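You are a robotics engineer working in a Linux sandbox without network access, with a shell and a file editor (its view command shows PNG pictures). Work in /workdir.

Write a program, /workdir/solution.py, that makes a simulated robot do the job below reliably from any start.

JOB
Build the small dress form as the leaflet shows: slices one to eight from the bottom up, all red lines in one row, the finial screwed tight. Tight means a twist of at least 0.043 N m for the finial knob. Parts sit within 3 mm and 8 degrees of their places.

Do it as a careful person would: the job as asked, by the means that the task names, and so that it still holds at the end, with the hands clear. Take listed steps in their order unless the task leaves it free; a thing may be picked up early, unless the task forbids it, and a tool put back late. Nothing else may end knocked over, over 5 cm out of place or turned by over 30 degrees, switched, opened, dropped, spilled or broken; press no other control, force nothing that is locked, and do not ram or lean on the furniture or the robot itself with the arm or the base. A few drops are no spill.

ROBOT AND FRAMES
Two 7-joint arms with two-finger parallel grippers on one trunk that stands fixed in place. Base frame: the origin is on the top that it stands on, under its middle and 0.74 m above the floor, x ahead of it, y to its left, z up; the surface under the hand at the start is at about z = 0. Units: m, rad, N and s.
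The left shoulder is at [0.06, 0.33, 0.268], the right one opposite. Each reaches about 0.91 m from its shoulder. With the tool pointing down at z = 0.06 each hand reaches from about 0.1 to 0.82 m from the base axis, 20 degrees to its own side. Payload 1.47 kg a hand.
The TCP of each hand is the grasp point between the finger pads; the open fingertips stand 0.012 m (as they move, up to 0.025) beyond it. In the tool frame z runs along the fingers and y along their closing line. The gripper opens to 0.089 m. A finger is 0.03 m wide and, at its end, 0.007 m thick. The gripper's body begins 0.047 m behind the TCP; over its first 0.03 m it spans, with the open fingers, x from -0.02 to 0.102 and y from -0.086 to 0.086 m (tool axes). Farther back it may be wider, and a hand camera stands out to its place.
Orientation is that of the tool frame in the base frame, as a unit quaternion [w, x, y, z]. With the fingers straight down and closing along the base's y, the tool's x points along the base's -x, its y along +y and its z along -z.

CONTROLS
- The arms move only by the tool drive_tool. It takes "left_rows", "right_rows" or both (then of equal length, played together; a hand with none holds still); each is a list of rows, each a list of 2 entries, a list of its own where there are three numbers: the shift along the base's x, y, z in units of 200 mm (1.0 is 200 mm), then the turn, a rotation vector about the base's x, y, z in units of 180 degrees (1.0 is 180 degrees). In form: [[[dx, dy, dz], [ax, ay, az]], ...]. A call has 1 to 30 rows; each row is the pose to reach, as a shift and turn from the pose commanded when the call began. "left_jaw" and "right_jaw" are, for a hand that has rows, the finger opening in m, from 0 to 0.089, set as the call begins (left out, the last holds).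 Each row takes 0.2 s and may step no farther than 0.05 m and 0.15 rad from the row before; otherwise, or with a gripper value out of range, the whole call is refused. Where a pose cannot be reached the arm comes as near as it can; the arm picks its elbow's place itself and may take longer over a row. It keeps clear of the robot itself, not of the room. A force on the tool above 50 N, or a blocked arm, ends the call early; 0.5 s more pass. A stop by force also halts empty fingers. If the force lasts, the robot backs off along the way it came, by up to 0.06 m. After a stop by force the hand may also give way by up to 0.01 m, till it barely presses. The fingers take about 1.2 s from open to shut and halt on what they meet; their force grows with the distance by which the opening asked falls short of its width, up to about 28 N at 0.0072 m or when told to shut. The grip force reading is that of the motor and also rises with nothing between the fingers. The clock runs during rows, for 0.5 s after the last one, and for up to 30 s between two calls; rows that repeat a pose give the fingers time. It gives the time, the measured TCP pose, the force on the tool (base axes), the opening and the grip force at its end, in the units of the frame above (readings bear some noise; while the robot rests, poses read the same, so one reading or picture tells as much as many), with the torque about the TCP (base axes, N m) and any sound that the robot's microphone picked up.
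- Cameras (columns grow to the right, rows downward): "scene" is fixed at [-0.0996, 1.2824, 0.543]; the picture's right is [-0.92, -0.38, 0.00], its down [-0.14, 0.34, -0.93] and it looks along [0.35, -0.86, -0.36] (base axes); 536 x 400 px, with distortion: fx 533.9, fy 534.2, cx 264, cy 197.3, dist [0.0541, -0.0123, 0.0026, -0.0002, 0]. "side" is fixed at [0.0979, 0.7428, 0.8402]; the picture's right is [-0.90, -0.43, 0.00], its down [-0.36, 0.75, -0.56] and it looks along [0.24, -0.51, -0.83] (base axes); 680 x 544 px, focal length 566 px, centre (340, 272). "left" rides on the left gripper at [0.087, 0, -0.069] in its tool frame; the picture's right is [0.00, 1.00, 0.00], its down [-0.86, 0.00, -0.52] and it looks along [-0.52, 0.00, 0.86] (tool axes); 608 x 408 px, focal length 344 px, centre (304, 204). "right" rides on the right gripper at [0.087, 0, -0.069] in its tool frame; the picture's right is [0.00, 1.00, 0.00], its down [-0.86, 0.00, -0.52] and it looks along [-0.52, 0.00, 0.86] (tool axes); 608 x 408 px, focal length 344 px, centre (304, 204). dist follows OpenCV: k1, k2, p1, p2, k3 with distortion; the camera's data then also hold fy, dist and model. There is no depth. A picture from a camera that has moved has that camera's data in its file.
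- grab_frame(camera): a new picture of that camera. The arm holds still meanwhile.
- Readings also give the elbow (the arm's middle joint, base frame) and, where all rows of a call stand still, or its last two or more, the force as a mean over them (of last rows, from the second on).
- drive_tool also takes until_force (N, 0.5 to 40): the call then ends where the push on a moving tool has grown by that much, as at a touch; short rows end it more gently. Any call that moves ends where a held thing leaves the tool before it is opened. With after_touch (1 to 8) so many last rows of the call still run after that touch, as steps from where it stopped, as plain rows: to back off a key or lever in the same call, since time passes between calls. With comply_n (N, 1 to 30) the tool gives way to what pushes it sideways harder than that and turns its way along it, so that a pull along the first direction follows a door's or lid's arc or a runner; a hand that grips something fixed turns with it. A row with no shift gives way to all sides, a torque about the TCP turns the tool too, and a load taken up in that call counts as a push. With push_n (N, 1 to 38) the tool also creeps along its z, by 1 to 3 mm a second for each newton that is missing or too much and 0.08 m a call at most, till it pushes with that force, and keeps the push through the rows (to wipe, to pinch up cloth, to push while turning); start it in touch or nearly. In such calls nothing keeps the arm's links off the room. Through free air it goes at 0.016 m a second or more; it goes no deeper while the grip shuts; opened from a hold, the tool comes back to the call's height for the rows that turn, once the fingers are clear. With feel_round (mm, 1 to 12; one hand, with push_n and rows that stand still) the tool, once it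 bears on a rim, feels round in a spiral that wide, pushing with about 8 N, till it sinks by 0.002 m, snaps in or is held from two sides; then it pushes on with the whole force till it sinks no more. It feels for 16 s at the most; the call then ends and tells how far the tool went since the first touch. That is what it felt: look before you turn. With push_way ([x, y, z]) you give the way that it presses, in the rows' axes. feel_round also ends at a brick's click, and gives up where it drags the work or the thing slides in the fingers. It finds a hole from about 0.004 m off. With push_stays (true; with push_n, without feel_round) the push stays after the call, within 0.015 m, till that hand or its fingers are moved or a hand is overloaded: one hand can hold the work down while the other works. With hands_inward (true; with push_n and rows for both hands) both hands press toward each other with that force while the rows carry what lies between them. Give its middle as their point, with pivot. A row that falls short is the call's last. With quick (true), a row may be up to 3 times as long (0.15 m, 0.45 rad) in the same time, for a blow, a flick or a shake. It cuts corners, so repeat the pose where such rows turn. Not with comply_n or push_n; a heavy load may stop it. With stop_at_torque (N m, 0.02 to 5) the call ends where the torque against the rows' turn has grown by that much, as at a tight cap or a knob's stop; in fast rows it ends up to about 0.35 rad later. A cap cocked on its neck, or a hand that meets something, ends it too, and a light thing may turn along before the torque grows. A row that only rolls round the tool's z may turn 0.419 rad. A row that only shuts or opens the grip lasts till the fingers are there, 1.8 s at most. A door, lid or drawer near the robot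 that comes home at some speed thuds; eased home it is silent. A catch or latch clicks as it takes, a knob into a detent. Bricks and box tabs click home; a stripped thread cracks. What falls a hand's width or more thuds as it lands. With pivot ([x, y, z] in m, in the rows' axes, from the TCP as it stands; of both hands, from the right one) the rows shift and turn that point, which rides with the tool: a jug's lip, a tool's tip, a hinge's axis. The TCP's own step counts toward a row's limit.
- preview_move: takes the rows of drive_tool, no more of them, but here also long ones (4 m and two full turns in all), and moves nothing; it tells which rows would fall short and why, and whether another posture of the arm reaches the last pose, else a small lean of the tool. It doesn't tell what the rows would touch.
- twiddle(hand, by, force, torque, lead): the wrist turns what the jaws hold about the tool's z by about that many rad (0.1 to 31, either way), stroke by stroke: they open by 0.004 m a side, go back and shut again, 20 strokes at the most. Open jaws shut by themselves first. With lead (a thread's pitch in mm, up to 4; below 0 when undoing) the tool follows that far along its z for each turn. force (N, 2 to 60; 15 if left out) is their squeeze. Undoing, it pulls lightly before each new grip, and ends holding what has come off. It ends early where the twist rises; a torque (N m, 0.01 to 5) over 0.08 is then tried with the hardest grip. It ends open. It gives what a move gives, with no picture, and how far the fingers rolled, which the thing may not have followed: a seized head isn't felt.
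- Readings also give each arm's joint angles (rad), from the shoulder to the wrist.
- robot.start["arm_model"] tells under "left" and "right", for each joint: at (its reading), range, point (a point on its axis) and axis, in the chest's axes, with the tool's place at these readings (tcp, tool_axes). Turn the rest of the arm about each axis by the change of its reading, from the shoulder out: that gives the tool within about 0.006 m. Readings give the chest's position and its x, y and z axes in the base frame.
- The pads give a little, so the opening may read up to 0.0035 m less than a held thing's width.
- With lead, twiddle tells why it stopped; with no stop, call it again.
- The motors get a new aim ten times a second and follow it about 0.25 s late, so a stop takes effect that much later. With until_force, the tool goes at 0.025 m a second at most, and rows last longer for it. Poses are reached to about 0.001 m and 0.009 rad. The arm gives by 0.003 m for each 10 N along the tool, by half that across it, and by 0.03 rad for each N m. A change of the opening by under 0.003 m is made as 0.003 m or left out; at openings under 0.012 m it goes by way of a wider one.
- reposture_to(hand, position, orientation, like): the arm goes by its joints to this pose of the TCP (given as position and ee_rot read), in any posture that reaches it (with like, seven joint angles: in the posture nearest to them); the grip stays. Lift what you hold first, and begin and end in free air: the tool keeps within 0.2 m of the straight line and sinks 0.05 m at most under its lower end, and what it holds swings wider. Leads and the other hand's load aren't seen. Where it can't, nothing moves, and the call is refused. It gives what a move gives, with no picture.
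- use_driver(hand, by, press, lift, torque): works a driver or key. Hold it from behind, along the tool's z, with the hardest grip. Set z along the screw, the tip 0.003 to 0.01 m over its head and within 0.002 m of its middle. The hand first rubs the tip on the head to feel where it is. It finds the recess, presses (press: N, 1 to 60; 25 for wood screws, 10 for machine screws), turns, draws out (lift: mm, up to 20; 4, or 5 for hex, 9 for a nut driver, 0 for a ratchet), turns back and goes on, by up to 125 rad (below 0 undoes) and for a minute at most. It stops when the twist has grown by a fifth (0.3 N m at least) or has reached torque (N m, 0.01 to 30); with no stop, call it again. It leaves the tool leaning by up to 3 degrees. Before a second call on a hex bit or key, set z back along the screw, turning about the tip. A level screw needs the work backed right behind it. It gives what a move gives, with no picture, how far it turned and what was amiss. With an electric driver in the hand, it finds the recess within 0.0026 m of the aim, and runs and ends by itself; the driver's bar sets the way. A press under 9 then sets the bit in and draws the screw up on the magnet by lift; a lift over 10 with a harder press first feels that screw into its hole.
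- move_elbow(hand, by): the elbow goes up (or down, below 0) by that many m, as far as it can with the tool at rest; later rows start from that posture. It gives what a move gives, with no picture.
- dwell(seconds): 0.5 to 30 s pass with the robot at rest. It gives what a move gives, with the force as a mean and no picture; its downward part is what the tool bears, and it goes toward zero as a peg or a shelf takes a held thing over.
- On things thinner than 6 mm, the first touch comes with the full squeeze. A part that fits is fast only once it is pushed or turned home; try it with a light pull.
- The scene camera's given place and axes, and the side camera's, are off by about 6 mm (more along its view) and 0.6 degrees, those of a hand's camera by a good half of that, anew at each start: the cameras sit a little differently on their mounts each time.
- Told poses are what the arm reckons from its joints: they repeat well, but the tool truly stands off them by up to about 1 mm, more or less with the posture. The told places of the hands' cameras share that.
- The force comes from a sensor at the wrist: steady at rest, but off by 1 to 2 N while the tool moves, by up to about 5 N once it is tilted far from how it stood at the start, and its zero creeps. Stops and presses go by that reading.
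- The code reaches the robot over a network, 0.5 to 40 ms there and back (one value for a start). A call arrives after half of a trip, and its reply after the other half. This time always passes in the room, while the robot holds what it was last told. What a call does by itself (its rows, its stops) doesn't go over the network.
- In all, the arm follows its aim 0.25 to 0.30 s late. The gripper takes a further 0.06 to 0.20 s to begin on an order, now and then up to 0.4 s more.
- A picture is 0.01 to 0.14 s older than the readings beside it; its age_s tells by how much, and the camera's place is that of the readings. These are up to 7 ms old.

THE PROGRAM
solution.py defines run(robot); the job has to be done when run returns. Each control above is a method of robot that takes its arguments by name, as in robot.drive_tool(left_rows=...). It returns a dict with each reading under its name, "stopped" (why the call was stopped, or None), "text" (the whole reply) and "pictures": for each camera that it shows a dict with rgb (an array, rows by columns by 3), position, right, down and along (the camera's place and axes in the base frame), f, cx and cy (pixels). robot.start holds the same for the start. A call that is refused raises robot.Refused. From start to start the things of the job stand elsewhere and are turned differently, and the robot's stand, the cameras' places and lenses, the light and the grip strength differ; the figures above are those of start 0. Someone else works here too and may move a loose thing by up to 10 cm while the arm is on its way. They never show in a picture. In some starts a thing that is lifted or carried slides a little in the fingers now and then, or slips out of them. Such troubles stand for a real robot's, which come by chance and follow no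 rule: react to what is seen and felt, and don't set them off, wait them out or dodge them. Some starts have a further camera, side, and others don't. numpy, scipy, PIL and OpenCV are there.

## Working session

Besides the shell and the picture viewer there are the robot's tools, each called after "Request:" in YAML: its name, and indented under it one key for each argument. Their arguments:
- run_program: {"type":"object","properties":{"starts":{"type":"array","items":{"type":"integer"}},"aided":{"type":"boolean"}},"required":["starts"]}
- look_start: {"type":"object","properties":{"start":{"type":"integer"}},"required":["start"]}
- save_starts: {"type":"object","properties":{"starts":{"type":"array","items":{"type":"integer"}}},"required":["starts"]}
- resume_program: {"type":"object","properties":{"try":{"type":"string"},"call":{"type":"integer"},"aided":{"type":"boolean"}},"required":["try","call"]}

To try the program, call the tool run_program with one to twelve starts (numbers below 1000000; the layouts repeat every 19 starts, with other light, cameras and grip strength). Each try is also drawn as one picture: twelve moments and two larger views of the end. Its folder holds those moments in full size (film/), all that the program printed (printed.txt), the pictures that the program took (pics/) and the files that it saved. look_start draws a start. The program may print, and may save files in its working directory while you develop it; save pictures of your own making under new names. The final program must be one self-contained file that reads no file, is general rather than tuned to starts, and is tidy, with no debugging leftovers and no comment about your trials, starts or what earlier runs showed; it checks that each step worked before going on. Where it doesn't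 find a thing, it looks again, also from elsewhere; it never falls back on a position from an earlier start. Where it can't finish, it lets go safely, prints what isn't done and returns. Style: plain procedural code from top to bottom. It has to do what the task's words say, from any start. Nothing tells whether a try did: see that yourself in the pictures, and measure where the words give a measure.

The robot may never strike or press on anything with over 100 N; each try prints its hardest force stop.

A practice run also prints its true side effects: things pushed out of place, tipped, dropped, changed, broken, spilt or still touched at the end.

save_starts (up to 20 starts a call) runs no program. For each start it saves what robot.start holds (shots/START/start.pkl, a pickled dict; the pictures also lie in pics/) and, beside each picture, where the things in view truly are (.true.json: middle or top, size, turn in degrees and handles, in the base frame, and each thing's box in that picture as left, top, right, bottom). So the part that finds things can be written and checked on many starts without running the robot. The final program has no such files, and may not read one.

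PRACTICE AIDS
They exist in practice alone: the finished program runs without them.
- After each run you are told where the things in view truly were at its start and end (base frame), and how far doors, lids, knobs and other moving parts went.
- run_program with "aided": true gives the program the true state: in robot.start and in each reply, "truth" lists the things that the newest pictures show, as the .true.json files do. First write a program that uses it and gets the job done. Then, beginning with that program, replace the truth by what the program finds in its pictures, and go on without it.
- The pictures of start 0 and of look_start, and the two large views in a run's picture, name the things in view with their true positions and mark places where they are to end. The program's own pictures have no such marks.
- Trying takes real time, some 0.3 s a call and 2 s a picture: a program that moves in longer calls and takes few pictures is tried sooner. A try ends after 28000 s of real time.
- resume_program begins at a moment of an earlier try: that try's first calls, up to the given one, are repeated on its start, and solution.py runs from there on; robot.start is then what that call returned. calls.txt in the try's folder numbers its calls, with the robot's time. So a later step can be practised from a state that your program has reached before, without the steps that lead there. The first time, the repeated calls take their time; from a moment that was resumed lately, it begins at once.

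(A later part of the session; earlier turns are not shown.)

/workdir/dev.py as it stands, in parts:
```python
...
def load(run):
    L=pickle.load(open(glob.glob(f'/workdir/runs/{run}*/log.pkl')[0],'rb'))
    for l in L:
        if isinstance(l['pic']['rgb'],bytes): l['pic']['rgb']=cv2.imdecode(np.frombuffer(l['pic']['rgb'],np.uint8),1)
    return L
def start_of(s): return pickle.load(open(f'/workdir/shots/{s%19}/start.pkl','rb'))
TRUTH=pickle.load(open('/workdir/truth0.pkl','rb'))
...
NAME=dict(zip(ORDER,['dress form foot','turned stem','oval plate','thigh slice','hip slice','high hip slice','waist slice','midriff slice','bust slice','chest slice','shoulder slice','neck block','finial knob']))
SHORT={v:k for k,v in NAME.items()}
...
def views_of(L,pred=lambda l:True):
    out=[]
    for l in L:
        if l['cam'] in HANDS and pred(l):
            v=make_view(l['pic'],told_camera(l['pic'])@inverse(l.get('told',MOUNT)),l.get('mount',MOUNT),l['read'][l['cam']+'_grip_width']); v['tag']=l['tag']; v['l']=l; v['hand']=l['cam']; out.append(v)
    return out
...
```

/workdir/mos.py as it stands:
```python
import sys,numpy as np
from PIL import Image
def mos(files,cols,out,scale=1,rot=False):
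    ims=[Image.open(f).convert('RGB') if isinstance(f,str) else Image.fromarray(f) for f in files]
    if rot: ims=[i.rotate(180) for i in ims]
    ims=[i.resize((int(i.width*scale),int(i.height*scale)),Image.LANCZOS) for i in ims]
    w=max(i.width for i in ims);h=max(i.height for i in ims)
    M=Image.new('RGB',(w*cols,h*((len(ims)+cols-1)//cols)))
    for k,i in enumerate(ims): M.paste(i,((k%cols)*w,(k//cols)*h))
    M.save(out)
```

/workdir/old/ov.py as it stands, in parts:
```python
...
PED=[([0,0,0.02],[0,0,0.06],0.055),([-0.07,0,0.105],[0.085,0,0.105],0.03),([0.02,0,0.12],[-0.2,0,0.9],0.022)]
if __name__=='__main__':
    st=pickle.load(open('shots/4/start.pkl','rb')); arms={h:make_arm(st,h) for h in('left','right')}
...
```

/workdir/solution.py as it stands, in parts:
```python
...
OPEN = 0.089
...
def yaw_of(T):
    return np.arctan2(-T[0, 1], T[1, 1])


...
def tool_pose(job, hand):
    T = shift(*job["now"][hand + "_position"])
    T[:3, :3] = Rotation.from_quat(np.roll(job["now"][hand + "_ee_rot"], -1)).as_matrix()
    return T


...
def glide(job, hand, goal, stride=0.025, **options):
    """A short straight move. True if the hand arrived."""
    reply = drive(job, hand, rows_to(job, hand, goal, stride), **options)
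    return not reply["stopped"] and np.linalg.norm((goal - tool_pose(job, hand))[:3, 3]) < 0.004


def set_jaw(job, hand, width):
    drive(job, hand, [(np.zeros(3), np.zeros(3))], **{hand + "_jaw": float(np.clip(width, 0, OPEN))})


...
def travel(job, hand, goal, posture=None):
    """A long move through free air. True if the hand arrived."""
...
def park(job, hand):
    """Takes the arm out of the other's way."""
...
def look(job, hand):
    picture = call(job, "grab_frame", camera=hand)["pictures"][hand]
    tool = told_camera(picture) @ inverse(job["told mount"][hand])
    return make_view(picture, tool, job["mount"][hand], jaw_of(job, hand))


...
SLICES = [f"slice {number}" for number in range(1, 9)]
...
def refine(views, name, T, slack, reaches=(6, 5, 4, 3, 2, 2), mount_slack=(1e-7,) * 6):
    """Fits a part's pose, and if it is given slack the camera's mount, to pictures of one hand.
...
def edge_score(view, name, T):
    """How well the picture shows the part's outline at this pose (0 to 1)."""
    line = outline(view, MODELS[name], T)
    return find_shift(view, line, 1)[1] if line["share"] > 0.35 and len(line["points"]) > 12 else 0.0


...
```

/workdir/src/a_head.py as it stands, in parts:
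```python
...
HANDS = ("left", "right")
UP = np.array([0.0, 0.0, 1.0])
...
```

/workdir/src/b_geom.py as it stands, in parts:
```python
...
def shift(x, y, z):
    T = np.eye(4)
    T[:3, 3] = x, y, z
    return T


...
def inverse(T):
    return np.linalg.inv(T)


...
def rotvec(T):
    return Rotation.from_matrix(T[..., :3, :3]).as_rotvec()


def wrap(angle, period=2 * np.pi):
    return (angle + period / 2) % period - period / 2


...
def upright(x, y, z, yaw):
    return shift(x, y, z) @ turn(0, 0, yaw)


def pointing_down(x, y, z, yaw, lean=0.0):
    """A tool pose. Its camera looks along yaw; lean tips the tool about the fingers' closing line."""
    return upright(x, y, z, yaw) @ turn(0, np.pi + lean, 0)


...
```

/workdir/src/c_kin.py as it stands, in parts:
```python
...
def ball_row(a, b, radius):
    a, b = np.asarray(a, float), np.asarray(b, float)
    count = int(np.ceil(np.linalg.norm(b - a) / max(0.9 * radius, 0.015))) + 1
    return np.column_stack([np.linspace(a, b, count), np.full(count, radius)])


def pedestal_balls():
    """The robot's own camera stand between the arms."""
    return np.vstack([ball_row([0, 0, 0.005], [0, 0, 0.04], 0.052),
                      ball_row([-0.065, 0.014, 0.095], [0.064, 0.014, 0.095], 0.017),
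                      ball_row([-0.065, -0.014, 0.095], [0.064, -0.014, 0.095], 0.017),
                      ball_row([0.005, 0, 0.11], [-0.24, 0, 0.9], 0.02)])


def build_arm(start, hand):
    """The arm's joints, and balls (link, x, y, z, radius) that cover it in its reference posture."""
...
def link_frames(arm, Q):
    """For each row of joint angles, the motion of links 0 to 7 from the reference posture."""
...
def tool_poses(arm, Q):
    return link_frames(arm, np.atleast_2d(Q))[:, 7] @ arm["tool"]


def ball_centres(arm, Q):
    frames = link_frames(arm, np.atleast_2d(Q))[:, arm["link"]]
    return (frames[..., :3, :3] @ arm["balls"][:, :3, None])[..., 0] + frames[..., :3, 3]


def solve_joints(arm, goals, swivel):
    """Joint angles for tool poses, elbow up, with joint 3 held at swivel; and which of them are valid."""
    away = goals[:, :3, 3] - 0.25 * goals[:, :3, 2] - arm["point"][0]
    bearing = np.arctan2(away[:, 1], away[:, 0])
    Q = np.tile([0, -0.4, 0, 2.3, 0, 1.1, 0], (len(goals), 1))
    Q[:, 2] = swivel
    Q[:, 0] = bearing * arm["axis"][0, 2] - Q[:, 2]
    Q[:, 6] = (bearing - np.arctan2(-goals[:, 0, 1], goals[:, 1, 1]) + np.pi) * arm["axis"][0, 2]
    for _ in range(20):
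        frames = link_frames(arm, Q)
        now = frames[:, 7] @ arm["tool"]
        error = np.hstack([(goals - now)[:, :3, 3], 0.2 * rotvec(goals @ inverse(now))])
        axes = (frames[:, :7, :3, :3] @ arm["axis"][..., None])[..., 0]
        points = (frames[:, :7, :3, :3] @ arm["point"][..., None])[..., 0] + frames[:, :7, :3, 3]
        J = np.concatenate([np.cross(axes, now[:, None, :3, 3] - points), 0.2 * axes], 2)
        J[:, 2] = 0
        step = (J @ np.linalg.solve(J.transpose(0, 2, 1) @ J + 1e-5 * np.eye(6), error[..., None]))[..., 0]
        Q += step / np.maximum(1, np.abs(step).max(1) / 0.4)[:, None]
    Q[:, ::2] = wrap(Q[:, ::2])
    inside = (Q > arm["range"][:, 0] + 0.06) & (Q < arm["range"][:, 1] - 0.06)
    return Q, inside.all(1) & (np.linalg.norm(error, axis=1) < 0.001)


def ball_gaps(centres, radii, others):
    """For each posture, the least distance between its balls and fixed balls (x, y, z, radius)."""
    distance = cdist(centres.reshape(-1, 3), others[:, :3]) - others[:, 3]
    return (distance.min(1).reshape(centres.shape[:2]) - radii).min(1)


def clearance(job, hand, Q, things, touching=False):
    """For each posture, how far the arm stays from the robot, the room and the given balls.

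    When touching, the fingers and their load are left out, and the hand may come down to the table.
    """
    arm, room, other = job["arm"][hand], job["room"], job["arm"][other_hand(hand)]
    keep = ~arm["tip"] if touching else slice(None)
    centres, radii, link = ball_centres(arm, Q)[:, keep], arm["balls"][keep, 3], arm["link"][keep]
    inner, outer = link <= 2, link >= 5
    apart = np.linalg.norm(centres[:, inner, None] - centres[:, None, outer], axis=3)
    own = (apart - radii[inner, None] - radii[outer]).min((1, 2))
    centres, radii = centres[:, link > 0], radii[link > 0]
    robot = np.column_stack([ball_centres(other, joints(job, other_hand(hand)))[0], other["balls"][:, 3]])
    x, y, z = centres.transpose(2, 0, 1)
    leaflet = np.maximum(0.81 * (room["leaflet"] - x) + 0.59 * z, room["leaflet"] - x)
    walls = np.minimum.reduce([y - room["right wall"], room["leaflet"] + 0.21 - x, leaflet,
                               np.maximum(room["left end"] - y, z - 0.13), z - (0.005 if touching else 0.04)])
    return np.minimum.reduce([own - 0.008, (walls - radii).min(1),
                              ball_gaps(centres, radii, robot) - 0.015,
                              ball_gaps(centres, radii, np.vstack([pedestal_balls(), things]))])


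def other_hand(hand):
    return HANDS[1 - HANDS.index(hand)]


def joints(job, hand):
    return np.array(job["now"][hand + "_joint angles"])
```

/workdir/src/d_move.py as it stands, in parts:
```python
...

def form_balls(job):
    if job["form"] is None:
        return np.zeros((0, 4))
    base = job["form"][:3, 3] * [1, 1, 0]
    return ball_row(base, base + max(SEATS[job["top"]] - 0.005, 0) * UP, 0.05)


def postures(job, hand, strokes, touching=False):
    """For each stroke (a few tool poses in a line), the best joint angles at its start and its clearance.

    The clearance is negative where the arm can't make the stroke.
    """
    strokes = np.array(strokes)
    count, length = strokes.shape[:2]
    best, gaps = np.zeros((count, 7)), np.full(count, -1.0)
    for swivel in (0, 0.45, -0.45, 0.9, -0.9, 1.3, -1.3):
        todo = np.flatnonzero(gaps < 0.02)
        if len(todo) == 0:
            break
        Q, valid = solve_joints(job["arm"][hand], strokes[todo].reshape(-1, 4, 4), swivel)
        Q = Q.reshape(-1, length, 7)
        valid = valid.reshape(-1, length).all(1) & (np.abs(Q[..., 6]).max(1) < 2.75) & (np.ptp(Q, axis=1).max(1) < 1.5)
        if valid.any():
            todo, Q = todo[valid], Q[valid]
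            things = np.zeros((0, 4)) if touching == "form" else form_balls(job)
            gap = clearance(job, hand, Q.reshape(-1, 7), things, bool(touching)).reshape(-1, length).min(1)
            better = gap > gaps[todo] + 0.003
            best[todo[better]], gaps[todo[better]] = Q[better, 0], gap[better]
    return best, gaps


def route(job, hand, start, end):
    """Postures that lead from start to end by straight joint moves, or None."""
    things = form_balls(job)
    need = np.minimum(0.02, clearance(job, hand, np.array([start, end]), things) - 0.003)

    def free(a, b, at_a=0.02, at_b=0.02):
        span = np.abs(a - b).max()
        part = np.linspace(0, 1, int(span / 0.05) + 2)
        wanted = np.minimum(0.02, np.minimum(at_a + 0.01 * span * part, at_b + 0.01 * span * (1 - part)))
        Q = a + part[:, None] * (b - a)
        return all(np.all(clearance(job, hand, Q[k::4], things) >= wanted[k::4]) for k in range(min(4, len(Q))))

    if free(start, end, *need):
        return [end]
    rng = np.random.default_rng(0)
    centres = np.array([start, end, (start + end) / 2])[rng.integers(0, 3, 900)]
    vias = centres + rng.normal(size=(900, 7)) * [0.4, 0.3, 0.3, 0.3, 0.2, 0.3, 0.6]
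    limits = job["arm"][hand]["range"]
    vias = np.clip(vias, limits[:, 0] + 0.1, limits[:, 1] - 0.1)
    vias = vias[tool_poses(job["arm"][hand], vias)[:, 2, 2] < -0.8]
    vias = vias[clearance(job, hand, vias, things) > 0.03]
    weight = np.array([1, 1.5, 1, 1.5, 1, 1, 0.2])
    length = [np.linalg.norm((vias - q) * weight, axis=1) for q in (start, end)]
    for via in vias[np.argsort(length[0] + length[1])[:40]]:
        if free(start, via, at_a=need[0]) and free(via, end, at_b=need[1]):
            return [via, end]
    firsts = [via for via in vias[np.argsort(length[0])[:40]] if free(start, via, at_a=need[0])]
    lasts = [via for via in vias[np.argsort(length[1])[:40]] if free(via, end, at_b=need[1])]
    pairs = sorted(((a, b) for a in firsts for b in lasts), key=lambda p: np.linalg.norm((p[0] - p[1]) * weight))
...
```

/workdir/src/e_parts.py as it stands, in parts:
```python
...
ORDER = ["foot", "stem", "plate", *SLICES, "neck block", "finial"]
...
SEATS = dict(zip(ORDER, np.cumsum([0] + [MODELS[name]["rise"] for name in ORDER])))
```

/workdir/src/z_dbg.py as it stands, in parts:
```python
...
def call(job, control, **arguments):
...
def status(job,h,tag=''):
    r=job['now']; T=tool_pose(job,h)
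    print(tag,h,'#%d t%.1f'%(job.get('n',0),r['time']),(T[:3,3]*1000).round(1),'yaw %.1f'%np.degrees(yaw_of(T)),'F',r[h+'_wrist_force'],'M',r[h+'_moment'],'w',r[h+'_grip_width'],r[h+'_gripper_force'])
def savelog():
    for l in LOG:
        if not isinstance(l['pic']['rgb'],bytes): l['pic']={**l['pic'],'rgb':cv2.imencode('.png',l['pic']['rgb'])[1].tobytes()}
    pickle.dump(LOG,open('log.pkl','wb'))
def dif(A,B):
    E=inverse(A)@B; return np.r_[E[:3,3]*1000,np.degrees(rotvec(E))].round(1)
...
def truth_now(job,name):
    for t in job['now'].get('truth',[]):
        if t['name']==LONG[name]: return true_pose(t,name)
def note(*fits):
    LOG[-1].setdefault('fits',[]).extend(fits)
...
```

View /workdir/start0/pics/000_side.png

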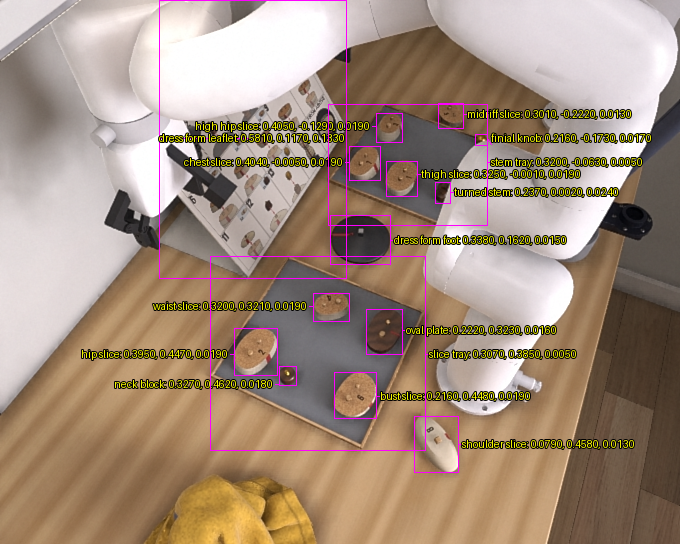

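View /workdir/start0/pics/000_scene.png

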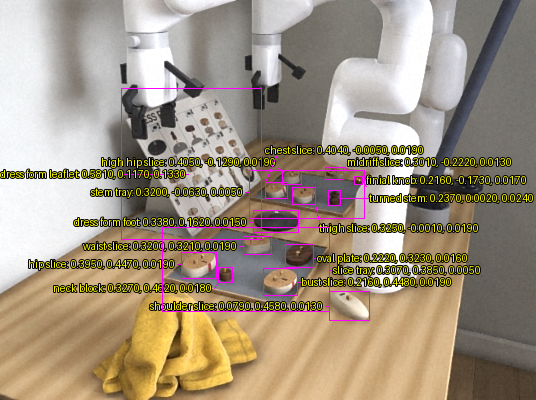

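```bash
cd /workdir && ls v runs/011_start8 runs/011_start8/film | head -120; tail -30 runs/011_start8/printed.txt | cut -c1-900
```

```text
runs/011_start8:
calls.txt
film
film.png
log.pkl
pics
printed.txt
solution.py

runs/011_start8/film:
00_0s.png
01_26s.png
02_48s.png
03_73s.png
04_95s.png
05_119s.png
06_143s.png
07_178s.png
08_223s.png
09_278s.png
10_325s.png
11_504s.png

v:
a.png
b.png
 held [ 0.6 -1.2 -0.3 -0.3 -0.2  0. ] edge 0.55 mark 0.00 truth [-0.7 -1.1 -0.4 -0.3 -0.2 -1.3]
 top  [-2.5  2.1 -0.3 -0.   0.   1.6] edge 0.55 mark 0.98 truth [ 0.6 -0.1  0.7 -0.   0.   0.3]
 lowered -0.9 left #239 t314.7 [366.6 -35.3 230.4] yaw 129.6 F [0.1, -0.2, 3.5] M [0.08, 0.11, 0.0] w 0.0256 28.5
   err [0.5 0.7 0.9 0.  0.  0.3]
 rest left #240 t315.7 [366.6 -35.3 230.3] yaw 129.6 F [0.0, -0.1, 3.3] M [0.06, 0.1, 0.0] w 0.0256 28.3
 placed [-2.2  2.  -1.8 -0.  -0.   0. ] edge 0.66 mark 0.00 truth [-2.1  2.  -1.   0.   0.   0.3]
== finial right gaps 0.06 0.141
 look1 [-0.5  1.1  0.6 -0.  -0.   0. ] edge 0.59 mark 0.00
 look2 [-0.7  1.1  1.  -0.  -0.   0. ] edge 0.58 mark 0.00
   ! 250 t328 drive_tool stopped in row 6 (right hand): the force on the tool changed by as much as was asked
 down right #250 t328.5 [ 461.2 -409.3   34.3] yaw 9.9 F [-0.2, 0.1, 1.0] M [-0.02, -0.04, 0.0] w 0.0381 0.0
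   err [-0.1 -0.3 -4.3 -0.1  0.2  0.1]
 shut right #251 t329.8 [ 461.6 -408.7   35. ] yaw 10.1 F [-1.6, 1.5, 3.5] M [-0.02, -0.08, 0.02] w 0.0221 28.2
 held [ 1.3  0.3 -0.4  0.   0.1  0. ] edge 0.69 mark 0.00 truth [ 0.5 -0.2 -0.2  0.  -0.1 -0.2]
 top  [-2.3  2.4 -0.6  0.   0.  -0. ] edge 0.65 mark 0.00 truth [-0.1  0.3  0.4  0.   0.  -0.3]
   ! 258 t342 drive_tool stopped in row 15 (right hand): the force on the tool changed by as much as was asked
 lowered 5.0 right #258 t342.2 [367.4 -33.1 258.4] yaw -110.4 F [0.1, 0.3, 1.1] M [-0.06, 0.02, 0.0] w 0.0221 27.7
   err [ 0.5  0.7 -5.   0.1 -0.2  0.3]
[{'name': 'dress form foot', 'centre': [0.364, -0.036, 0.015], 'size': [0.11, 0.11, 0.03], 'yaw': -110.0, 'tilt': 0, 'foot_top_z': [0.0, 0.03]}, {'name': 'turned stem', 'centre': [0.364, -0.035, 0.036], 'size': [0.028, 0.028, 0.036], 'yaw': -110.0, 'tilt': 0, 'foot_top_z': [0.018, 0.054]}, {'name': 'oval plate', 'centre': [0.365, -0.036, 0.056], 'size': [0.08, 0.052, 0.02], 'yaw': -110.0, 'tilt': 0, 'foot_top_z': [0.046, 0.066]}, {'name': 'thigh slice', 'centre': [0.366, -0.036, 0.071], 'size': [0.084, 0.056, 0.026], 'yaw': -110.0, 'tilt': 0, 'foot_top_z': [0.058, 0.084]}, {'name': 'hip slice', 'centre': [0.367, -0.035, 0.089], 'size': [0.084, 0.056, 0.026], 'yaw': -110.0, 'tilt': 0, 'foot_top_z': [0.076, 0.102]}, {'name': 'high hip slice', 'centre': [0.366, -0.035, 0.107], 'size': [0.077, 0.052, 0.026], 'yaw': -109.0, 'tilt': 0, 'foot_top_z': [0.093, 0.12]}, {'name': 'waist slice', 'cen
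   ! 260 t404 twiddle fingers rolled: 18.85|strokes: 7
 twiddle right #260 t404.4 [366.3 -31.8 256.4] yaw 69.5 F [-0.1, 0.5, -0.1] M [-0.08, -0.03, 0.0] w 0.0323 0.1
[('dress form foot', [0.364, -0.036, 0.015], -110.0), ('turned stem', [0.364, -0.036, 0.036], -114.0), ('oval plate', [0.364, -0.036, 0.056], -118.0), ('thigh slice', [0.366, -0.036, 0.071], -118.0), ('hip slice', [0.366, -0.036, 0.089], -118.0), ('high hip slice', [0.366, -0.035, 0.107], -119.0), ('waist slice', [0.364, -0.034, 0.124], -121.0), ('midriff slice', [0.362, -0.032, 0.142], -123.0), ('bust slice', [0.361, -0.031, 0.16], -125.0), ('chest slice', [0.362, -0.031, 0.178], -127.0), ('shoulder slice', [0.365, -0.033, 0.196], -129.0), ('neck block', [0.366, -0.033, 0.213], -133.0), ('finial knob', [0.366, -0.033, 0.231], -100.0)]
   ! 262 t464 twiddle fingers rolled: 15.708|strokes: 6
 twiddle right #262 t464.4 [364.7 -29.5 254.5] yaw 69.4 F [0.5, 0.3, 0.1] M [-0.03, 0.07, 0.0] w 0.0323 0.1
[('dress form foot', [0.364, -0.036, 0.015], -110.0), ('turned stem', [0.364, -0.036, 0.036], -114.0), ('oval plate', [0.364, -0.036, 0.056], -118.0), ('thigh slice', [0.365, -0.036, 0.071], -119.0), ('hip slice', [0.365, -0.036, 0.089], -120.0), ('high hip slice', [0.365, -0.035, 0.107], -122.0), ('waist slice', [0.363, -0.034, 0.124], -124.0), ('midriff slice', [0.362, -0.032, 0.142], -126.0), ('bust slice', [0.36, -0.031, 0.16], -128.0), ('chest slice', [0.361, -0.03, 0.178], -130.0), ('shoulder slice', [0.364, -0.033, 0.196], -132.0), ('neck block', [0.365, -0.033, 0.213], -136.0), ('finial knob', [0.365, -0.033, 0.228], 89.0)]
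   ! 264 t499 twiddle fingers rolled: 4.171|strokes: 4|stopped: the twist at the wrist rose to the torque asked for
 twiddle right #264 t498.9 [364.8 -30.  254.4] yaw -126.5 F [0.5, 0.3, 0.0] M [-0.03, 0.08, 0.01] w 0.0326 0.0
[('dress form foot', [0.364, -0.036, 0.015], -110.0), ('turned stem', [0.364, -0.036, 0.036], -114.0), ('oval plate', [0.364, -0.036, 0.056], -118.0), ('thigh slice', [0.365, -0.036, 0.071], -120.0), ('hip slice', [0.365, -0.036, 0.089], -122.0), ('high hip slice', [0.365, -0.036, 0.107], -124.0), ('waist slice', [0.364, -0.035, 0.124], -126.0), ('midriff slice', [0.362, -0.033, 0.142], -128.0), ('bust slice', [0.361, -0.031, 0.16], -130.0), ('chest slice', [0.361, -0.031, 0.178], -132.0), ('shoulder slice', [0.364, -0.033, 0.196], -134.0), ('neck block', [0.365, -0.034, 0.213], -138.0), ('finial knob', [0.365, -0.034, 0.228], -138.0)]
 rest right #266 t499.9 [364.8 -30.1 254.4] yaw -126.5 F [0.5, 0.3, 0.0] M [-0.04, 0.07, 0.01] w 0.0326 0.1
 placed [-2.7  0.7  0.4 -0.  -0.  -0. ] edge 0.69 mark 0.00 truth [ -1.8   1.1  -1.    0.    0.  -27.7]
```

View /workdir/runs/011_start8/film.png

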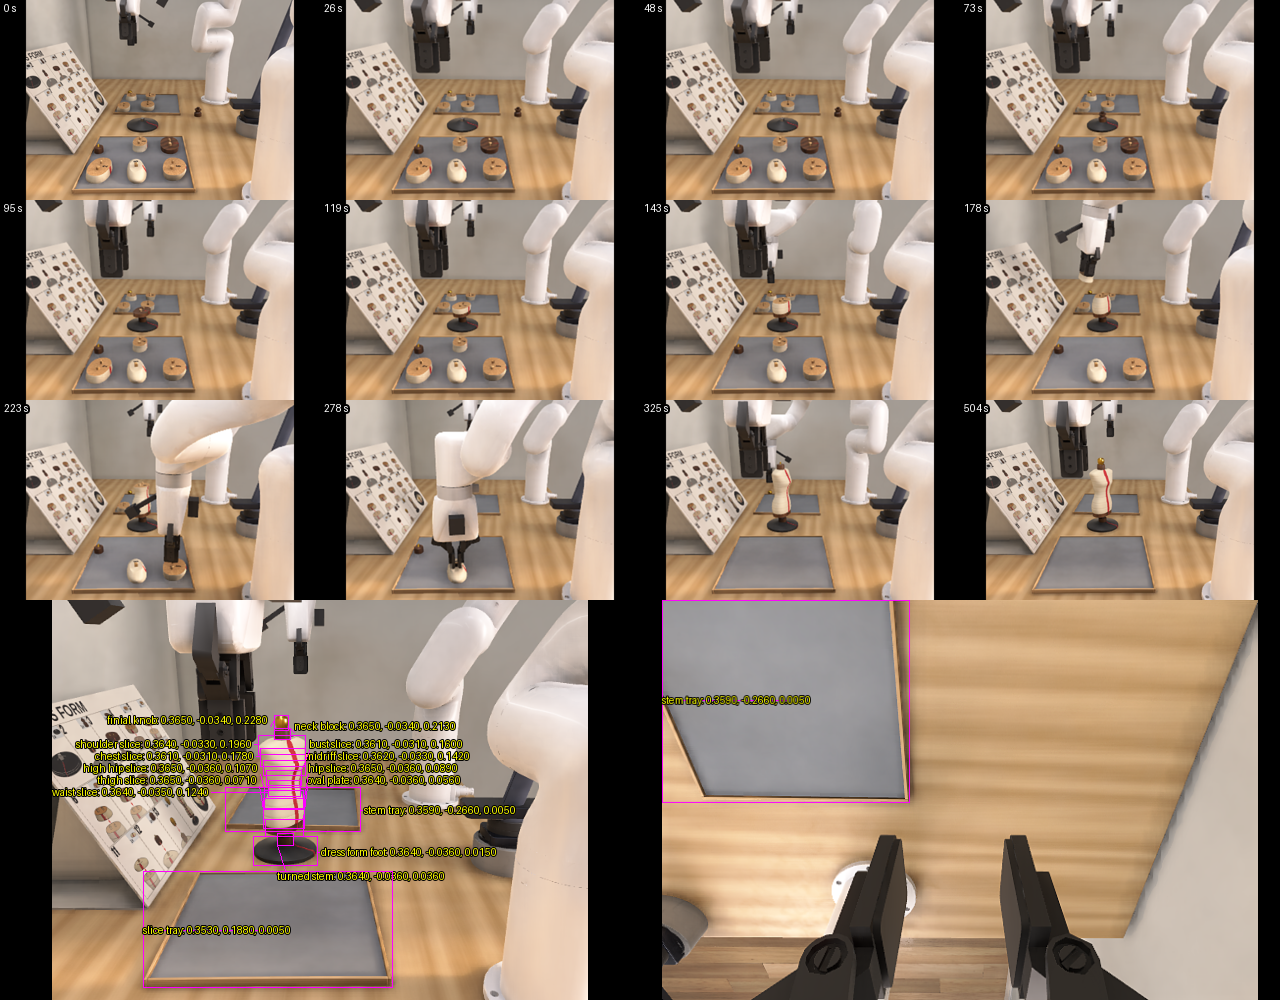

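```bash
cd /workdir && cat rect.py; ls old pics | head -50; python3 - <<'E'
from dev import *
for s in range(19):
    T={t['name']:t for t in TRUTH[s]} if isinstance(TRUTH[s],list) else TRUTH[s]
    f=T['dress form foot']; l=T['dress form leaflet']
    print(s,f['centre'][:2],f['yaw'],'leaf',l['centre'][:2],l['yaw'],'d %.3f'%(l['centre'][0]-0.0965-f['centre'][0]), [ (t['centre'][:2],t['yaw']) for n,t in T.items() if 'tray' in n])
E
```

```text
import numpy as np,cv2,pickle
def proj(pic,P):
    d=np.asarray(P)-pic['position']; z=d@pic['along']; x=d@pic['right']/z; y=d@pic['down']/z
    if 'dist' in pic:
        k1,k2,p1,p2,k3=pic['dist']; r=x*x+y*y; g=1+k1*r+k2*r*r+k3*r**3
        x,y=x*g+2*p1*x*y+p2*(r+2*x*x), y*g+p1*(r+2*y*y)+2*p2*x*y
    return np.stack([pic['cx']+pic['f']*x,pic['cy']+pic.get('fy',pic['f'])*y],-1),z
def top(pic,x0,x1,y0,y1,res,z=0):
    X,Y=np.meshgrid(np.arange(x1,x0,-res),np.arange(y1,y0,-res),indexing='ij')
    uv,d=proj(pic,np.stack([X,Y,np.full_like(X,z)],-1)); uv[d<0]=-1
    return cv2.remap(pic['rgb'],uv[...,0].astype('f4'),uv[...,1].astype('f4'),cv2.INTER_LINEAR)
old:
ba.py
ba2.py
dig.py
ex1.py
ex2.py
ex3.py
ex4.py
ex5.py
kin0.py
lay.py
lib0.py
ov.py
shape.py
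t1.py

pics:
0 [0.338, 0.162] 110.0 leaf [0.581, 0.117] -89.0 d 0.146 [([0.32, -0.063], -93.0), ([0.307, 0.385], -90.0)]
1 [0.283, -0.095] -95.0 leaf [0.616, -0.065] -89.0 d 0.236 [([0.339, -0.325], -98.0), ([0.357, 0.135], -90.0)]
2 [0.378, 0.207] 119.0 leaf [0.622, 0.242] -90.0 d 0.147 [([0.357, 0.435], -90.0), ([0.357, -0.015], -90.0)]
3 [0.245, 0.164] 15.0 leaf [0.578, 0.165] -90.0 d 0.236 [([0.316, -0.074], -96.0), ([0.307, 0.385], -90.0)]
4 [0.278, 0.213] -135.0 leaf [0.619, 0.255] -94.0 d 0.244 [([0.357, -0.015], -90.0)]
5 [0.292, 0.007] -67.0 leaf [0.62, 0.007] -89.0 d 0.231 [([0.357, 0.235], -90.0), ([0.368, -0.22], -89.0)]
6 [0.227, 0.156] 47.0 leaf [0.571, 0.134] -87.0 d 0.247 [([0.307, 0.385], -90.0), ([0.307, -0.065], -90.0)]
7 [0.214, 0.01] 139.0 leaf [0.52, 0.003] -90.0 d 0.209 [([0.265, -0.221], -86.0), ([0.257, 0.235], -90.0)]
8 [0.364, -0.036] -110.0 leaf [0.63, -0.044] -89.0 d 0.169 [([0.357, -0.265], -90.0), ([0.354, 0.188], -88.0)]
9 [0.276, 0.216] -70.0 leaf [0.521, 0.21] -90.0 d 0.148 [([0.269, -0.026], -91.0)]
10 [0.388, 0.009] -155.0 leaf [0.618, 0.026] -86.0 d 0.133 [([0.357, -0.215], -90.0), ([0.357, 0.235], -90.0)]
11 [0.33, 0.102] -100.0 leaf [0.618, 0.129] -92.0 d 0.191 [([0.341, -0.117], -90.0), ([0.357, 0.335], -90.0)]
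12 [0.351, 0.104] -163.0 leaf [0.616, 0.084] -87.0 d 0.168 [([0.357, 0.335], -90.0), ([0.357, -0.115], -90.0)]
13 [0.351, 0.014] -15.0 leaf [0.626, 0.009] -90.0 d 0.178 [([0.368, -0.246], -95.0), ([0.35, 0.237], -89.0)]
14 [0.254, 0.015] 24.0 leaf [0.529, -0.001] -89.0 d 0.178 [([0.273, -0.226], -93.0), ([0.257, 0.235], -90.0)]
15 [0.345, 0.114] 8.0 leaf [0.625, 0.07] -89.0 d 0.183 [([0.357, -0.115], -90.0), ([0.357, 0.335], -90.0)]
16 [0.316, 0.217] -69.0 leaf [0.617, 0.224] -91.0 d 0.204 [([0.357, -0.015], -90.0), ([0.357, 0.435], -90.0)]
17 [0.333, 0.169] 106.0 leaf [0.566, 0.169] -90.0 d 0.136 [([0.288, -0.065], -89.0), ([0.307, 0.385], -90.0)]
18 [0.363, -0.001] -178.0 leaf [0.632, 0.036] -91.0 d 0.172 [([0.373, -0.225], -86.0), ([0.357, 0.235], -90.0)]
```

```bash
cd /workdir && tail -16 runs/011_start8/calls.txt | cut -c1-200; python3 - <<'E'
from dev import *
np.set_printoptions(suppress=True,linewidth=170,precision=3)
S=start_of(8); print(S.keys()); a=build_arm(S,'left'); print(a['axis'],a['point'],a['at'],a['tool'])
rows=[]
for s in range(19):
    T={t['name']:t for t in TRUTH[s]} if isinstance(TRUTH[s],list) else TRUTH[s]
    st=start_of(s)
    print(s,np.round(st['left_position'],2),np.round(st['right_position'],2),' | '.join('%s (%.2f,%.2f) r%.3f'%(SHORT[n],*t['centre'][:2],r) for n,t in T.items() if n in SHORT for r in [min(np.hypot(t['centre'][0]-0.06,abs(t['centre'][1])-0.33),np.hypot(*t['centre'][:2])+0.06)] if r<0.2), 'missing',[n for n in ORDER if NAME[n] not in T])
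E
```

```text
255 336.4 s grab_frame
256 337.8 s drive_tool
257 338.7 s drive_tool
258 342.2 s drive_tool
259 342.2 s grab_frame
260 404.4 s twiddle
261 404.4 s grab_frame
262 464.4 s twiddle
263 464.4 s grab_frame
264 498.9 s twiddle
265 498.9 s grab_frame
266 499.9 s dwell
267 500.6 s drive_tool
268 502.0 s drive_tool
269 502.0 s grab_frame
270 504.4 s reposture_to
dict_keys(['stopped', 'text', 'time', 'left_position', 'left_ee_rot', 'left_wrist_force', 'left_moment', 'left_grip_width', 'left_gripper_force', 'left_joint angles', 'left_elbow', 'right_position', 'right_ee_rot', 'right_wrist_force', 'right_moment', 'right_grip_width', 'right_gripper_force', 'right_joint angles', 'right_elbow', 'chest position', 'chest axes', 'pictures', 'arm_model'])
[[ 0.     0.    -1.   ]
 [ 0.589  0.808  0.   ]
 [ 0.156 -0.114 -0.981]
 [ 0.63   0.777  0.01 ]
 [-0.759  0.612  0.222]
 [ 0.628  0.779 -0.001]
 [-0.001  0.002  1.   ]] [[0.06  0.33  0.268]
 [0.06  0.33  0.268]
 [0.015 0.363 0.556]
 [0.054 0.331 0.566]
 [0.327 0.11  0.565]
 [0.327 0.11  0.565]
 [0.387 0.062 0.468]] [ 0.63  -0.194  0.052  1.989  0.012  1.344 -2.464] [[-1.     0.001  0.001  0.387]
 [ 0.     1.    -0.002  0.061]
 [-0.001 -0.002 -1.     0.319]
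 [ 0.     0.     0.     1.   ]]
0 [0.49 0.42 0.29] [ 0.46 -0.06  0.25] plate (0.22,0.32) r0.162 | slice 6 (0.22,0.45) r0.196 | slice 8 (0.08,0.46) r0.129 missing []
1 [ 0.39 -0.06  0.32] [ 0.43 -0.47  0.25] slice 6 (0.14,0.17) r0.173 missing []
2 [0.45 0.41 0.24] [ 0.46 -0.03  0.28] slice 6 (0.15,0.46) r0.160 missing []
3 [0.36 0.3  0.35] [ 0.45 -0.09  0.25] stem (0.10,0.01) r0.155 | plate (0.22,0.32) r0.162 | slice 6 (0.10,0.45) r0.131 missing []
4 [0.24 0.69 0.28] [ 0.5  -0.    0.31] slice 6 (0.16,0.48) r0.182 missing []
5 [0.38 0.11 0.33] [ 0.39 -0.29  0.35] slice 8 (0.17,0.27) r0.123 missing []
6 [0.42 0.34 0.25] [ 0.45 -0.09  0.24] plate (0.22,0.32) r0.162 | slice 6 (0.10,0.44) r0.117 missing []
7 [0.46 0.04 0.25] [ 0.38 -0.26  0.33] stem (0.08,-0.14) r0.186 | plate (0.17,0.17) r0.193 | slice 3 (0.17,-0.29) r0.120 | slice 6 (0.06,0.21) r0.118 | slice 8 (0.21,0.29) r0.159 | finial (0.18,-0.21) r0.169 missing []
8 [0.39 0.06 0.32] [ 0.45 -0.46  0.25]  missing []
9 [0.11 0.73 0.31] [ 0.52 -0.01  0.31] stem (0.02,0.09) r0.148 | plate (0.17,0.37) r0.120 | slice 6 (0.05,0.49) r0.159 missing []
10 [0.38 0.09 0.32] [ 0.5  -0.37  0.27] slice 6 (0.12,0.22) r0.129 | finial (0.23,-0.37) r0.177 missing []
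11 [0.47 0.25 0.24] [ 0.44 -0.13  0.25] slice 6 (0.18,0.39) r0.136 missing []
12 [0.44 0.15 0.25] [ 0.36 -0.16  0.34]  missing []
13 [0.38 0.08 0.3 ] [ 0.47 -0.31  0.24] slice 6 (0.18,0.29) r0.132 missing []
14 [0.38 0.1  0.3 ] [ 0.44 -0.26  0.26] stem (0.05,-0.16) r0.172 | plate (0.17,0.17) r0.193 | slice 6 (0.07,0.20) r0.133 | slice 8 (0.20,0.29) r0.146 | finial (0.17,-0.20) r0.167 missing []
15 [0.42 0.2  0.31] [ 0.36 -0.16  0.32] slice 5 (0.25,-0.27) r0.198 | slice 8 (0.14,0.44) r0.138 missing []
16 [0.39 0.35 0.29] [ 0.46 -0.05  0.25] stem (0.13,0.04) r0.194 | slice 6 (0.15,0.46) r0.152 missing []
17 [0.42 0.34 0.3 ] [ 0.39 -0.06  0.31] plate (0.22,0.32) r0.162 | slice 6 (0.11,0.46) r0.142 missing []
18 [0.38 0.09 0.3 ] [ 0.4  -0.23  0.31] slice 6 (0.15,0.23) r0.138 missing []
```

```bash
cd /workdir && cp -r src old/src_v1 && python3 - <<'E'
import re
s=open('src/c_kin.py').read()
old=s[s.index('def solve_joints'):s.index('def ball_gaps')]
new='''def elbow_up(arm, goals, swivel):
    """Rough joint angles for tool poses that point down, with joint 3 at swivel."""
    away = goals[:, :3, 3] - 0.25 * goals[:, :3, 2] - arm["point"][0]
    bearing = np.arctan2(away[:, 1], away[:, 0])
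    Q = np.tile([0, -0.4, 0, 2.3, 0, 1.1, 0], (len(goals), 1))
    Q[:, 2] = swivel
    Q[:, 0] = bearing * arm["axis"][0, 2] - Q[:, 2]
    Q[:, 6] = (bearing - np.arctan2(-goals[:, 0, 1], goals[:, 1, 1]) + np.pi) * arm["axis"][0, 2]
    return Q


def solve_joints(arm, goals, Q):
    """Joint angles for tool poses, found from the angles Q with joint 3 held; and which of them are valid."""
    for _ in range(25):
        frames = link_frames(arm, Q)
        now = frames[:, 7] @ arm["tool"]
        error = np.hstack([(goals - now)[:, :3, 3], 0.2 * rotvec(goals @ inverse(now))])
        if np.abs(error).max() < 1e-4:
            break
        axes = (frames[:, :7, :3, :3] @ arm["axis"][..., None])[..., 0]
        points = (frames[:, :7, :3, :3] @ arm["point"][..., None])[..., 0] + frames[:, :7, :3, 3]
        J = np.concatenate([np.cross(axes, now[:, None, :3, 3] - points), 0.2 * axes], 2)
        J[:, 2] = 0
        step = (J @ np.linalg.solve(J.transpose(0, 2, 1) @ J + 1e-5 * np.eye(6), error[..., None]))[..., 0]
        Q = Q + step / np.maximum(1, np.abs(step).max(1) / 0.4)[:, None]
    Q = np.where(np.arange(7) % 2, Q, wrap(Q))
    inside = (Q > arm["range"][:, 0] + [0.1, 0.06, 0.1, 0.06, 0.1, 0.06, 0.3]) \\
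        & (Q < arm["range"][:, 1] - [0.1, 0.06, 0.1, 0.06, 0.1, 0.06, 0.3])
    return Q, inside.all(1) & (np.linalg.norm(error, axis=1) < 0.001)


'''
s=s.replace(old,new)
old=s[s.index('def clearance'):s.index('def other_hand')]
new='''def form_balls(job):
    if job["form"] is None:
        return np.zeros((0, 4))
    base = job["form"][:3, 3] * [1, 1, 0]
    return ball_row(base, base + max(SEATS[job["top"]] - 0.005, 0) * UP, 0.05)


def clearance(job, hand, Q, near=None):
    """For each posture, how far the arm stays from the robot, the room and the form.

    At work near the "table" or the "form", the fingers and their load are left out and the hand may come close.
    """
    arm, room, other = job["arm"][hand], job["room"], job["arm"][other_hand(hand)]
    keep = ~arm["tip"] if near else slice(None)
    centres, radii, link = ball_centres(arm, Q)[:, keep], arm["balls"][keep, 3], arm["link"][keep]
    inner, outer = link <= 2, link >= 5
    apart = np.linalg.norm(centres[:, inner, None] - centres[:, None, outer], axis=3)
    own = (apart - radii[inner, None] - radii[outer]).min((1, 2))
    centres, radii, link = centres[:, link > 0], radii[link > 0], link[link > 0]
    robot = np.column_stack([ball_centres(other, joints(job, other_hand(hand)))[0], other["balls"][:, 3]])
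    x, y, z = centres.transpose(2, 0, 1)
    leaflet = np.maximum(0.81 * (room["leaflet"] - x) + 0.59 * z, room["leaflet"] - x)
    walls = np.minimum.reduce([y - room["right wall"], room["leaflet"] + 0.21 - x, leaflet,
                               np.maximum(room["left end"] - y, z - 0.13), z - (0.005 if near else 0.04)])
    links = link < (7 if near == "form" else 8)
    return np.minimum.reduce([own - 0.008, (walls - radii).min(1),
                              ball_gaps(centres, radii, robot[~other["tip"]] if near == "form" else robot) - 0.015,
                              ball_gaps(centres, radii, pedestal_balls()),
                              ball_gaps(centres[:, links], radii[links], form_balls(job))])


'''
s=s.replace(old,new)
s=s.replace("return (distance.min(1).reshape(centres.shape[:2]) - radii).min(1)","return (distance.min(1, initial=1.0).reshape(centres.shape[:2]) - radii).min(1)")
open('src/c_kin.py','w').write(s)

s=open('src/d_move.py').read()
old=s[s.index('def form_balls'):s.index('def route')]
new='''def stroke_postures(job, hand, strokes, Q, near):
    """Follows each stroke (a few tool poses in a line) from rough angles Q.

    Gives the joint angles at its start and its clearance, which is negative where the arm can't make the stroke.
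    """
    path, valid = [], True
    for goals in strokes.swapaxes(0, 1):
        Q, reached = solve_joints(job["arm"][hand], goals, Q)
        path, valid = path + [Q], valid & reached
    valid &= np.ptp(path, axis=0).max(1) < 1.2
    gaps = np.full(len(Q), -1.0)
    if valid.any():
        gaps[valid] = np.min([clearance(job, hand, Q[valid], near) for Q in path], 0)
    return path[0], gaps


def postures(job, hand, strokes, near=None):
    """For each stroke of a tool that points down, the best joint angles at its start and its clearance."""
    strokes = np.array(strokes)
    best, gaps = np.zeros((len(strokes), 7)), np.full(len(strokes), -1.0)
    for swivel in (0, 0.45, -0.45, 0.9, -0.9, 1.3, -1.3):
        todo = np.flatnonzero(gaps < 0.02)
        if len(todo) == 0:
            break
        Q, gap = stroke_postures(job, hand, strokes[todo], elbow_up(job["arm"][hand], strokes[todo, 0], swivel), near)
        better = gap > gaps[todo] + 0.003
        best[todo[better]], gaps[todo[better]] = Q[better], gap[better]
    return best, gaps


'''
s=s.replace(old,new)
s=s.replace("    things = form_balls(job)\n    need","    need").replace(", things)",")")
s=s.replace("    vias = vias[tool_poses(job[\"arm\"][hand], vias)[:, 2, 2] < -0.8]\n",
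"    level = tool_poses(job[\"arm\"][hand], np.vstack([start, end, vias]))[:, 2, 2]\n    vias = vias[level[2:] < max(-0.8, level[:2].max() + 0.1)]\n")
open('src/d_move.py','w').write(s)
E
cat > feas3.py <<'E'
from dev import *
np.set_printoptions(suppress=True,linewidth=170,precision=2)
S=start_of(0); arm={h:build_arm(S,h) for h in HANDS}
def side_grips(job):
    out=[]
    for quarter in range(4):
        for rise in (0,0.2):
            for flip in (-1,1):
                z=0.150 if quarter%2 else 0.166
                out.append((job['form']@pointing_down(0,0,z,quarter*np.pi/2,flip*(np.pi/2-rise))@shift(0,0,-0.012),(quarter,rise,flip)))
    return out
def test(fx,fy,yaw,lf,verbose=False):
    job={'arm':arm,'now':dict(S),'form':upright(fx,fy,0,yaw),'top':'neck block','room':{'leaflet':lf,'right wall':fy-0.7,'left end':fy+0.45}}
    best=(-1,)
    rng=np.random.default_rng(0)
    for h in HANDS:
        o=other_hand(h)
        job['now'][h+'_joint angles']=postures({**job,'now':{**job['now'],o+'_joint angles':np.array([-1.2 if o=='left' else 1.2,-0.5,0,2,0,1,0])}},h,[[pointing_down(0.3,0.45 if h=='left' else -0.35,0.35,np.pi)]])[0][0]
        Qo,go=postures(job,o,[[pointing_down(fx,fy,0.25,np.pi)]],'form')
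        G,K=zip(*side_grips(job)); n=16
        st=np.repeat(np.array([[g@shift(0,0,-0.07),g] for g in G]),n,0)
        Q0=elbow_up(arm[h],st[:,0],rng.uniform(-1.5,1.5,len(st)))+rng.normal(size=(len(st),7))*[0,0.3,0,0.3,1.5,0.6,2]
        gs=[]
        for j7 in (-1.5,0,1.5):
            job['now'][o+'_joint angles']=np.r_[Qo[0,:6],j7]
            Q,g=stroke_postures(job,h,st,Q0,'form'); gs.append(g)
        g=np.min(gs,0); i=g.argmax()
        if verbose: print(h,go,[(K[k],int(1000*x)) for k,x in enumerate(g.reshape(-1,n).max(1)) if x>-0.02])
        if g[i]>best[0]: best=(g[i],h,K[i//n],Q[i])
    return best
if __name__=='__main__':
  for fx,fy,d in [(0.21,0.01,0.2),(0.23,0.16,0.24),(0.28,-0.095,0.23),(0.28,0.215,0.14),(0.39,0.01,0.13),(0.38,0.21,0.14),(0.34,0.1,0.18)]:
    print(fx,fy,' '.join('%d:%s%d'%(y,b[1][0]+'%d,%d,%+d/'%(b[2][0],b[2][1]*10,b[2][2]) if len(b)>1 else '',b[0]*1000) for y in range(0,180,15) for b in [test(fx,fy,np.radians(y),fx+d)]))
E
time python3 feas3.py
```

```text
0.21 0.01 0:r1,0,-1/29 15:r1,2,-1/33 30:r1,2,-1/33 45:r1,2,-1/34 60:l2,0,-1/45 75:l2,0,-1/45 90:l1,2,-1/-24 105:r0,0,-1/45 120:r0,0,-1/45 135:l1,2,-1/34 150:l1,2,-1/33 165:l1,2,-1/33
0.23 0.16 0:r1,2,-1/45 15:r1,2,-1/37 30:r1,2,-1/33 45:l2,0,-1/34 60:l2,0,-1/42 75:l2,0,-1/39 90:r0,0,-1/45 105:r0,0,-1/45 120:r0,0,-1/45 135:r0,0,-1/45 150:r3,2,-1/34 165:l1,2,-1/33
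0.28 -0.095 0:r1,2,-1/36 15:r1,2,-1/33 30:r1,2,-1/33 45:r1,2,-1/33 60:r1,2,-1/35 75:r2,2,-1/31 90:r0,0,-1/44 105:r0,0,-1/45 120:r0,0,-1/44 135:r0,0,-1/44 150:r0,2,-1/25 165:r3,0,-1/29
0.28 0.215 0:r1,2,-1/38 15:r1,2,-1/46 30:r1,2,-1/38 45:l2,2,-1/15 60:r0,0,-1/38 75:r0,0,-1/45 90:r0,0,-1/45 105:r0,0,-1/45 120:r0,0,-1/28 135:r0,2,-1/15 150:r3,2,-1/33 165:r3,2,-1/33
0.39 0.01 0:r1,2,-1/46 15:l3,2,-1/39 30:r0,0,-1/40 45:l0,0,-1/23 60:r0,0,-1/45 75:l2,0,-1/45 90:r0,0,-1/45 105:l2,0,-1/45 120:l2,0,-1/45 135:l3,2,-1/28 150:r2,0,-1/43 165:l2,0,-1/45
0.38 0.21 0:l3,2,-1/37 15:l3,2,-1/45 30:r1,2,-1/42 45:l0,0,-1/43 60:l0,0,-1/44 75:l2,0,-1/45 90:r0,0,-1/45 105:r0,0,-1/45 120:l2,0,-1/45 135:r3,2,-1/36 150:l3,2,-1/33 165:l1,2,-1/33
0.34 0.1 0:r1,2,-1/44 15:l3,2,-1/46 30:r1,2,-1/34 45:r0,0,-1/45 60:l2,0,-1/45 75:l2,0,-1/45 90:l2,0,-1/45 105:r0,0,-1/45 120:r0,0,-1/45 135:l1,2,-1/33 150:l3,2,-1/33 165:r3,2,-1/36
real	0m41.024s
user	0m39.727s
sys	0m1.387s
```

```bash
cd /workdir && cat > mk.py <<'E'
import sys,glob,base64,zlib
s=''.join(open(f).read() for f in sorted(glob.glob('/workdir/src/[a-y]_*.py')))
if len(sys.argv)>1:
    s+=open('/workdir/src/z_dbg.py').read()
    if len(sys.argv)>2: s+='\nimport base64,zlib\nSTATE=pickle.loads(zlib.decompress(base64.b64decode(%r)))\n'%base64.b64encode(zlib.compress(open(sys.argv[2],'rb').read()))
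    s+=open(sys.argv[1]).read()
open('/workdir/solution.py','w').write(s)
compile(s,'solution.py','exec')
E
python3 - <<'E'
from dev import *
S=start_of(8); L=load('011_start8')
last={l['cam']:l for l in L}
V=views_of(L,lambda l:l['tag']=='foot' and l['cam']=='right')
for v in V: v['mount']=last['right']['mount']
F,_=refine(V,'foot',upright(0.364,-0.036,0,np.radians(-110)),[.01,.01,.0005,.002,.002,.1])
print(F[:3,3],np.degrees(yaw_of(F)))
job={'arm':{h:build_arm(S,h) for h in HANDS},'form':upright(F[0,3],F[1,3],0,yaw_of(F)),'top':'neck block','mount':{h:last[h]['mount'] for h in HANDS},'told mount':{h:last[h]['told'] for h in HANDS},
 'room':{'leaflet':0.63-0.105,'right wall':-0.036-0.7,'left end':-0.036+0.45}}
pickle.dump(job,open('st8.pkl','wb'))
E
cat > ex9.py <<'E'

def stack(job,tag):
    call(job,'grab_frame',camera='scene'); o=[]
    for n in ORDER:
        T=truth_now(job,n)
        if T is not None: d=dif(job['form']@shift(0,0,SEATS[n]),T); o.append('%s(%.1f,%.1f,%.0f,%.0f)'%(n[:2]+n[-1],d[0],d[1],d[2],d[5]))
    print(tag,' '.join(o))

def side_grip(job,h):
    rng=np.random.default_rng(0); G=[];K=[]
    for quarter in range(4):
        for rise in (0,0.2) if quarter%2 else (0,):
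            G.append(job['form']@pointing_down(0,0,0.150 if quarter%2 else 0.166,quarter*np.pi/2,rise-np.pi/2)@shift(0,0,-0.006)); K.append((quarter,rise))
    n=30; st=np.repeat(np.array([[g@shift(0,0,-0.08),g] for g in G]),n,0)
    Q0=elbow_up(job['arm'][h],st[:,0],rng.uniform(-1.5,1.5,len(st)))+rng.normal(size=(len(st),7))*[0,0.3,0,0.3,1.5,0.6,2]
    Q,g=stroke_postures(job,h,st,Q0,'form'); print([(K[k],int(1000*x)) for k,x in enumerate(g.reshape(-1,n).max(1))])
    i=(np.minimum(g,0.03)-0.003*np.abs(Q-joints(job,h)).sum(1)).argmax(); print(K[i//n],g[i],Q[i].round(2))
    return st[i],Q[i],K[i//n]

def run(robot):
    job={**STATE,'robot':robot,'now':dict(robot.start)}
    try:
        stack(job,'before'); status(job,'right'); status(job,'left')
        set_jaw(job,'right',0.034); set_jaw(job,'left',OPEN)
        st,Q,K=side_grip(job,'left')
        print('travel',travel(job,'left',st[0],Q)); status(job,'left'); print(joints(job,'left'))
        v=look(job,'left'); 
        for n in SLICES[3:]:
            T0=job['form']@shift(0,0,SEATS[n]); T,_=refine([v],n,T0,[.003,.003,.002,.002,.002,.02],(8,6,5,4,3,2,2)); note((n,T)); print(n,dif(T0,T),edge_score(v,n,T))
        print('glide',glide(job,'left',st[1],0.008,until_force=6)); status(job,'left'); look(job,'left'); stack(job,'round')
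        w=0.073 if K[0]%2 else 0.054
        set_jaw(job,'left',w-0.004); status(job,'left'); call(job,'dwell',seconds=0.5); status(job,'left'); look(job,'left'); stack(job,'gripped')
        for k in range(4):
            r=call(job,'twiddle',hand='right',by=25,force=15,torque=0.06,lead=1.0); status(job,'right',' twiddle'); status(job,'left'); stack(job,'tw')
            if 'twist' in r['text']: break
        glide(job,'right',shift(0,0,0.06)@tool_pose(job,'right'),0.015)
        set_jaw(job,'left',OPEN); glide(job,'left',st[0],0.015); stack(job,'end'); look(job,'left'); look(job,'right')
        park(job,'left')
    finally: savelog()
E
python3 mk.py ex9.py st8.pkl
```

```text
[ 3.63356018e-01 -3.53091539e-02  3.08631116e-04] -110.26873918878441
```

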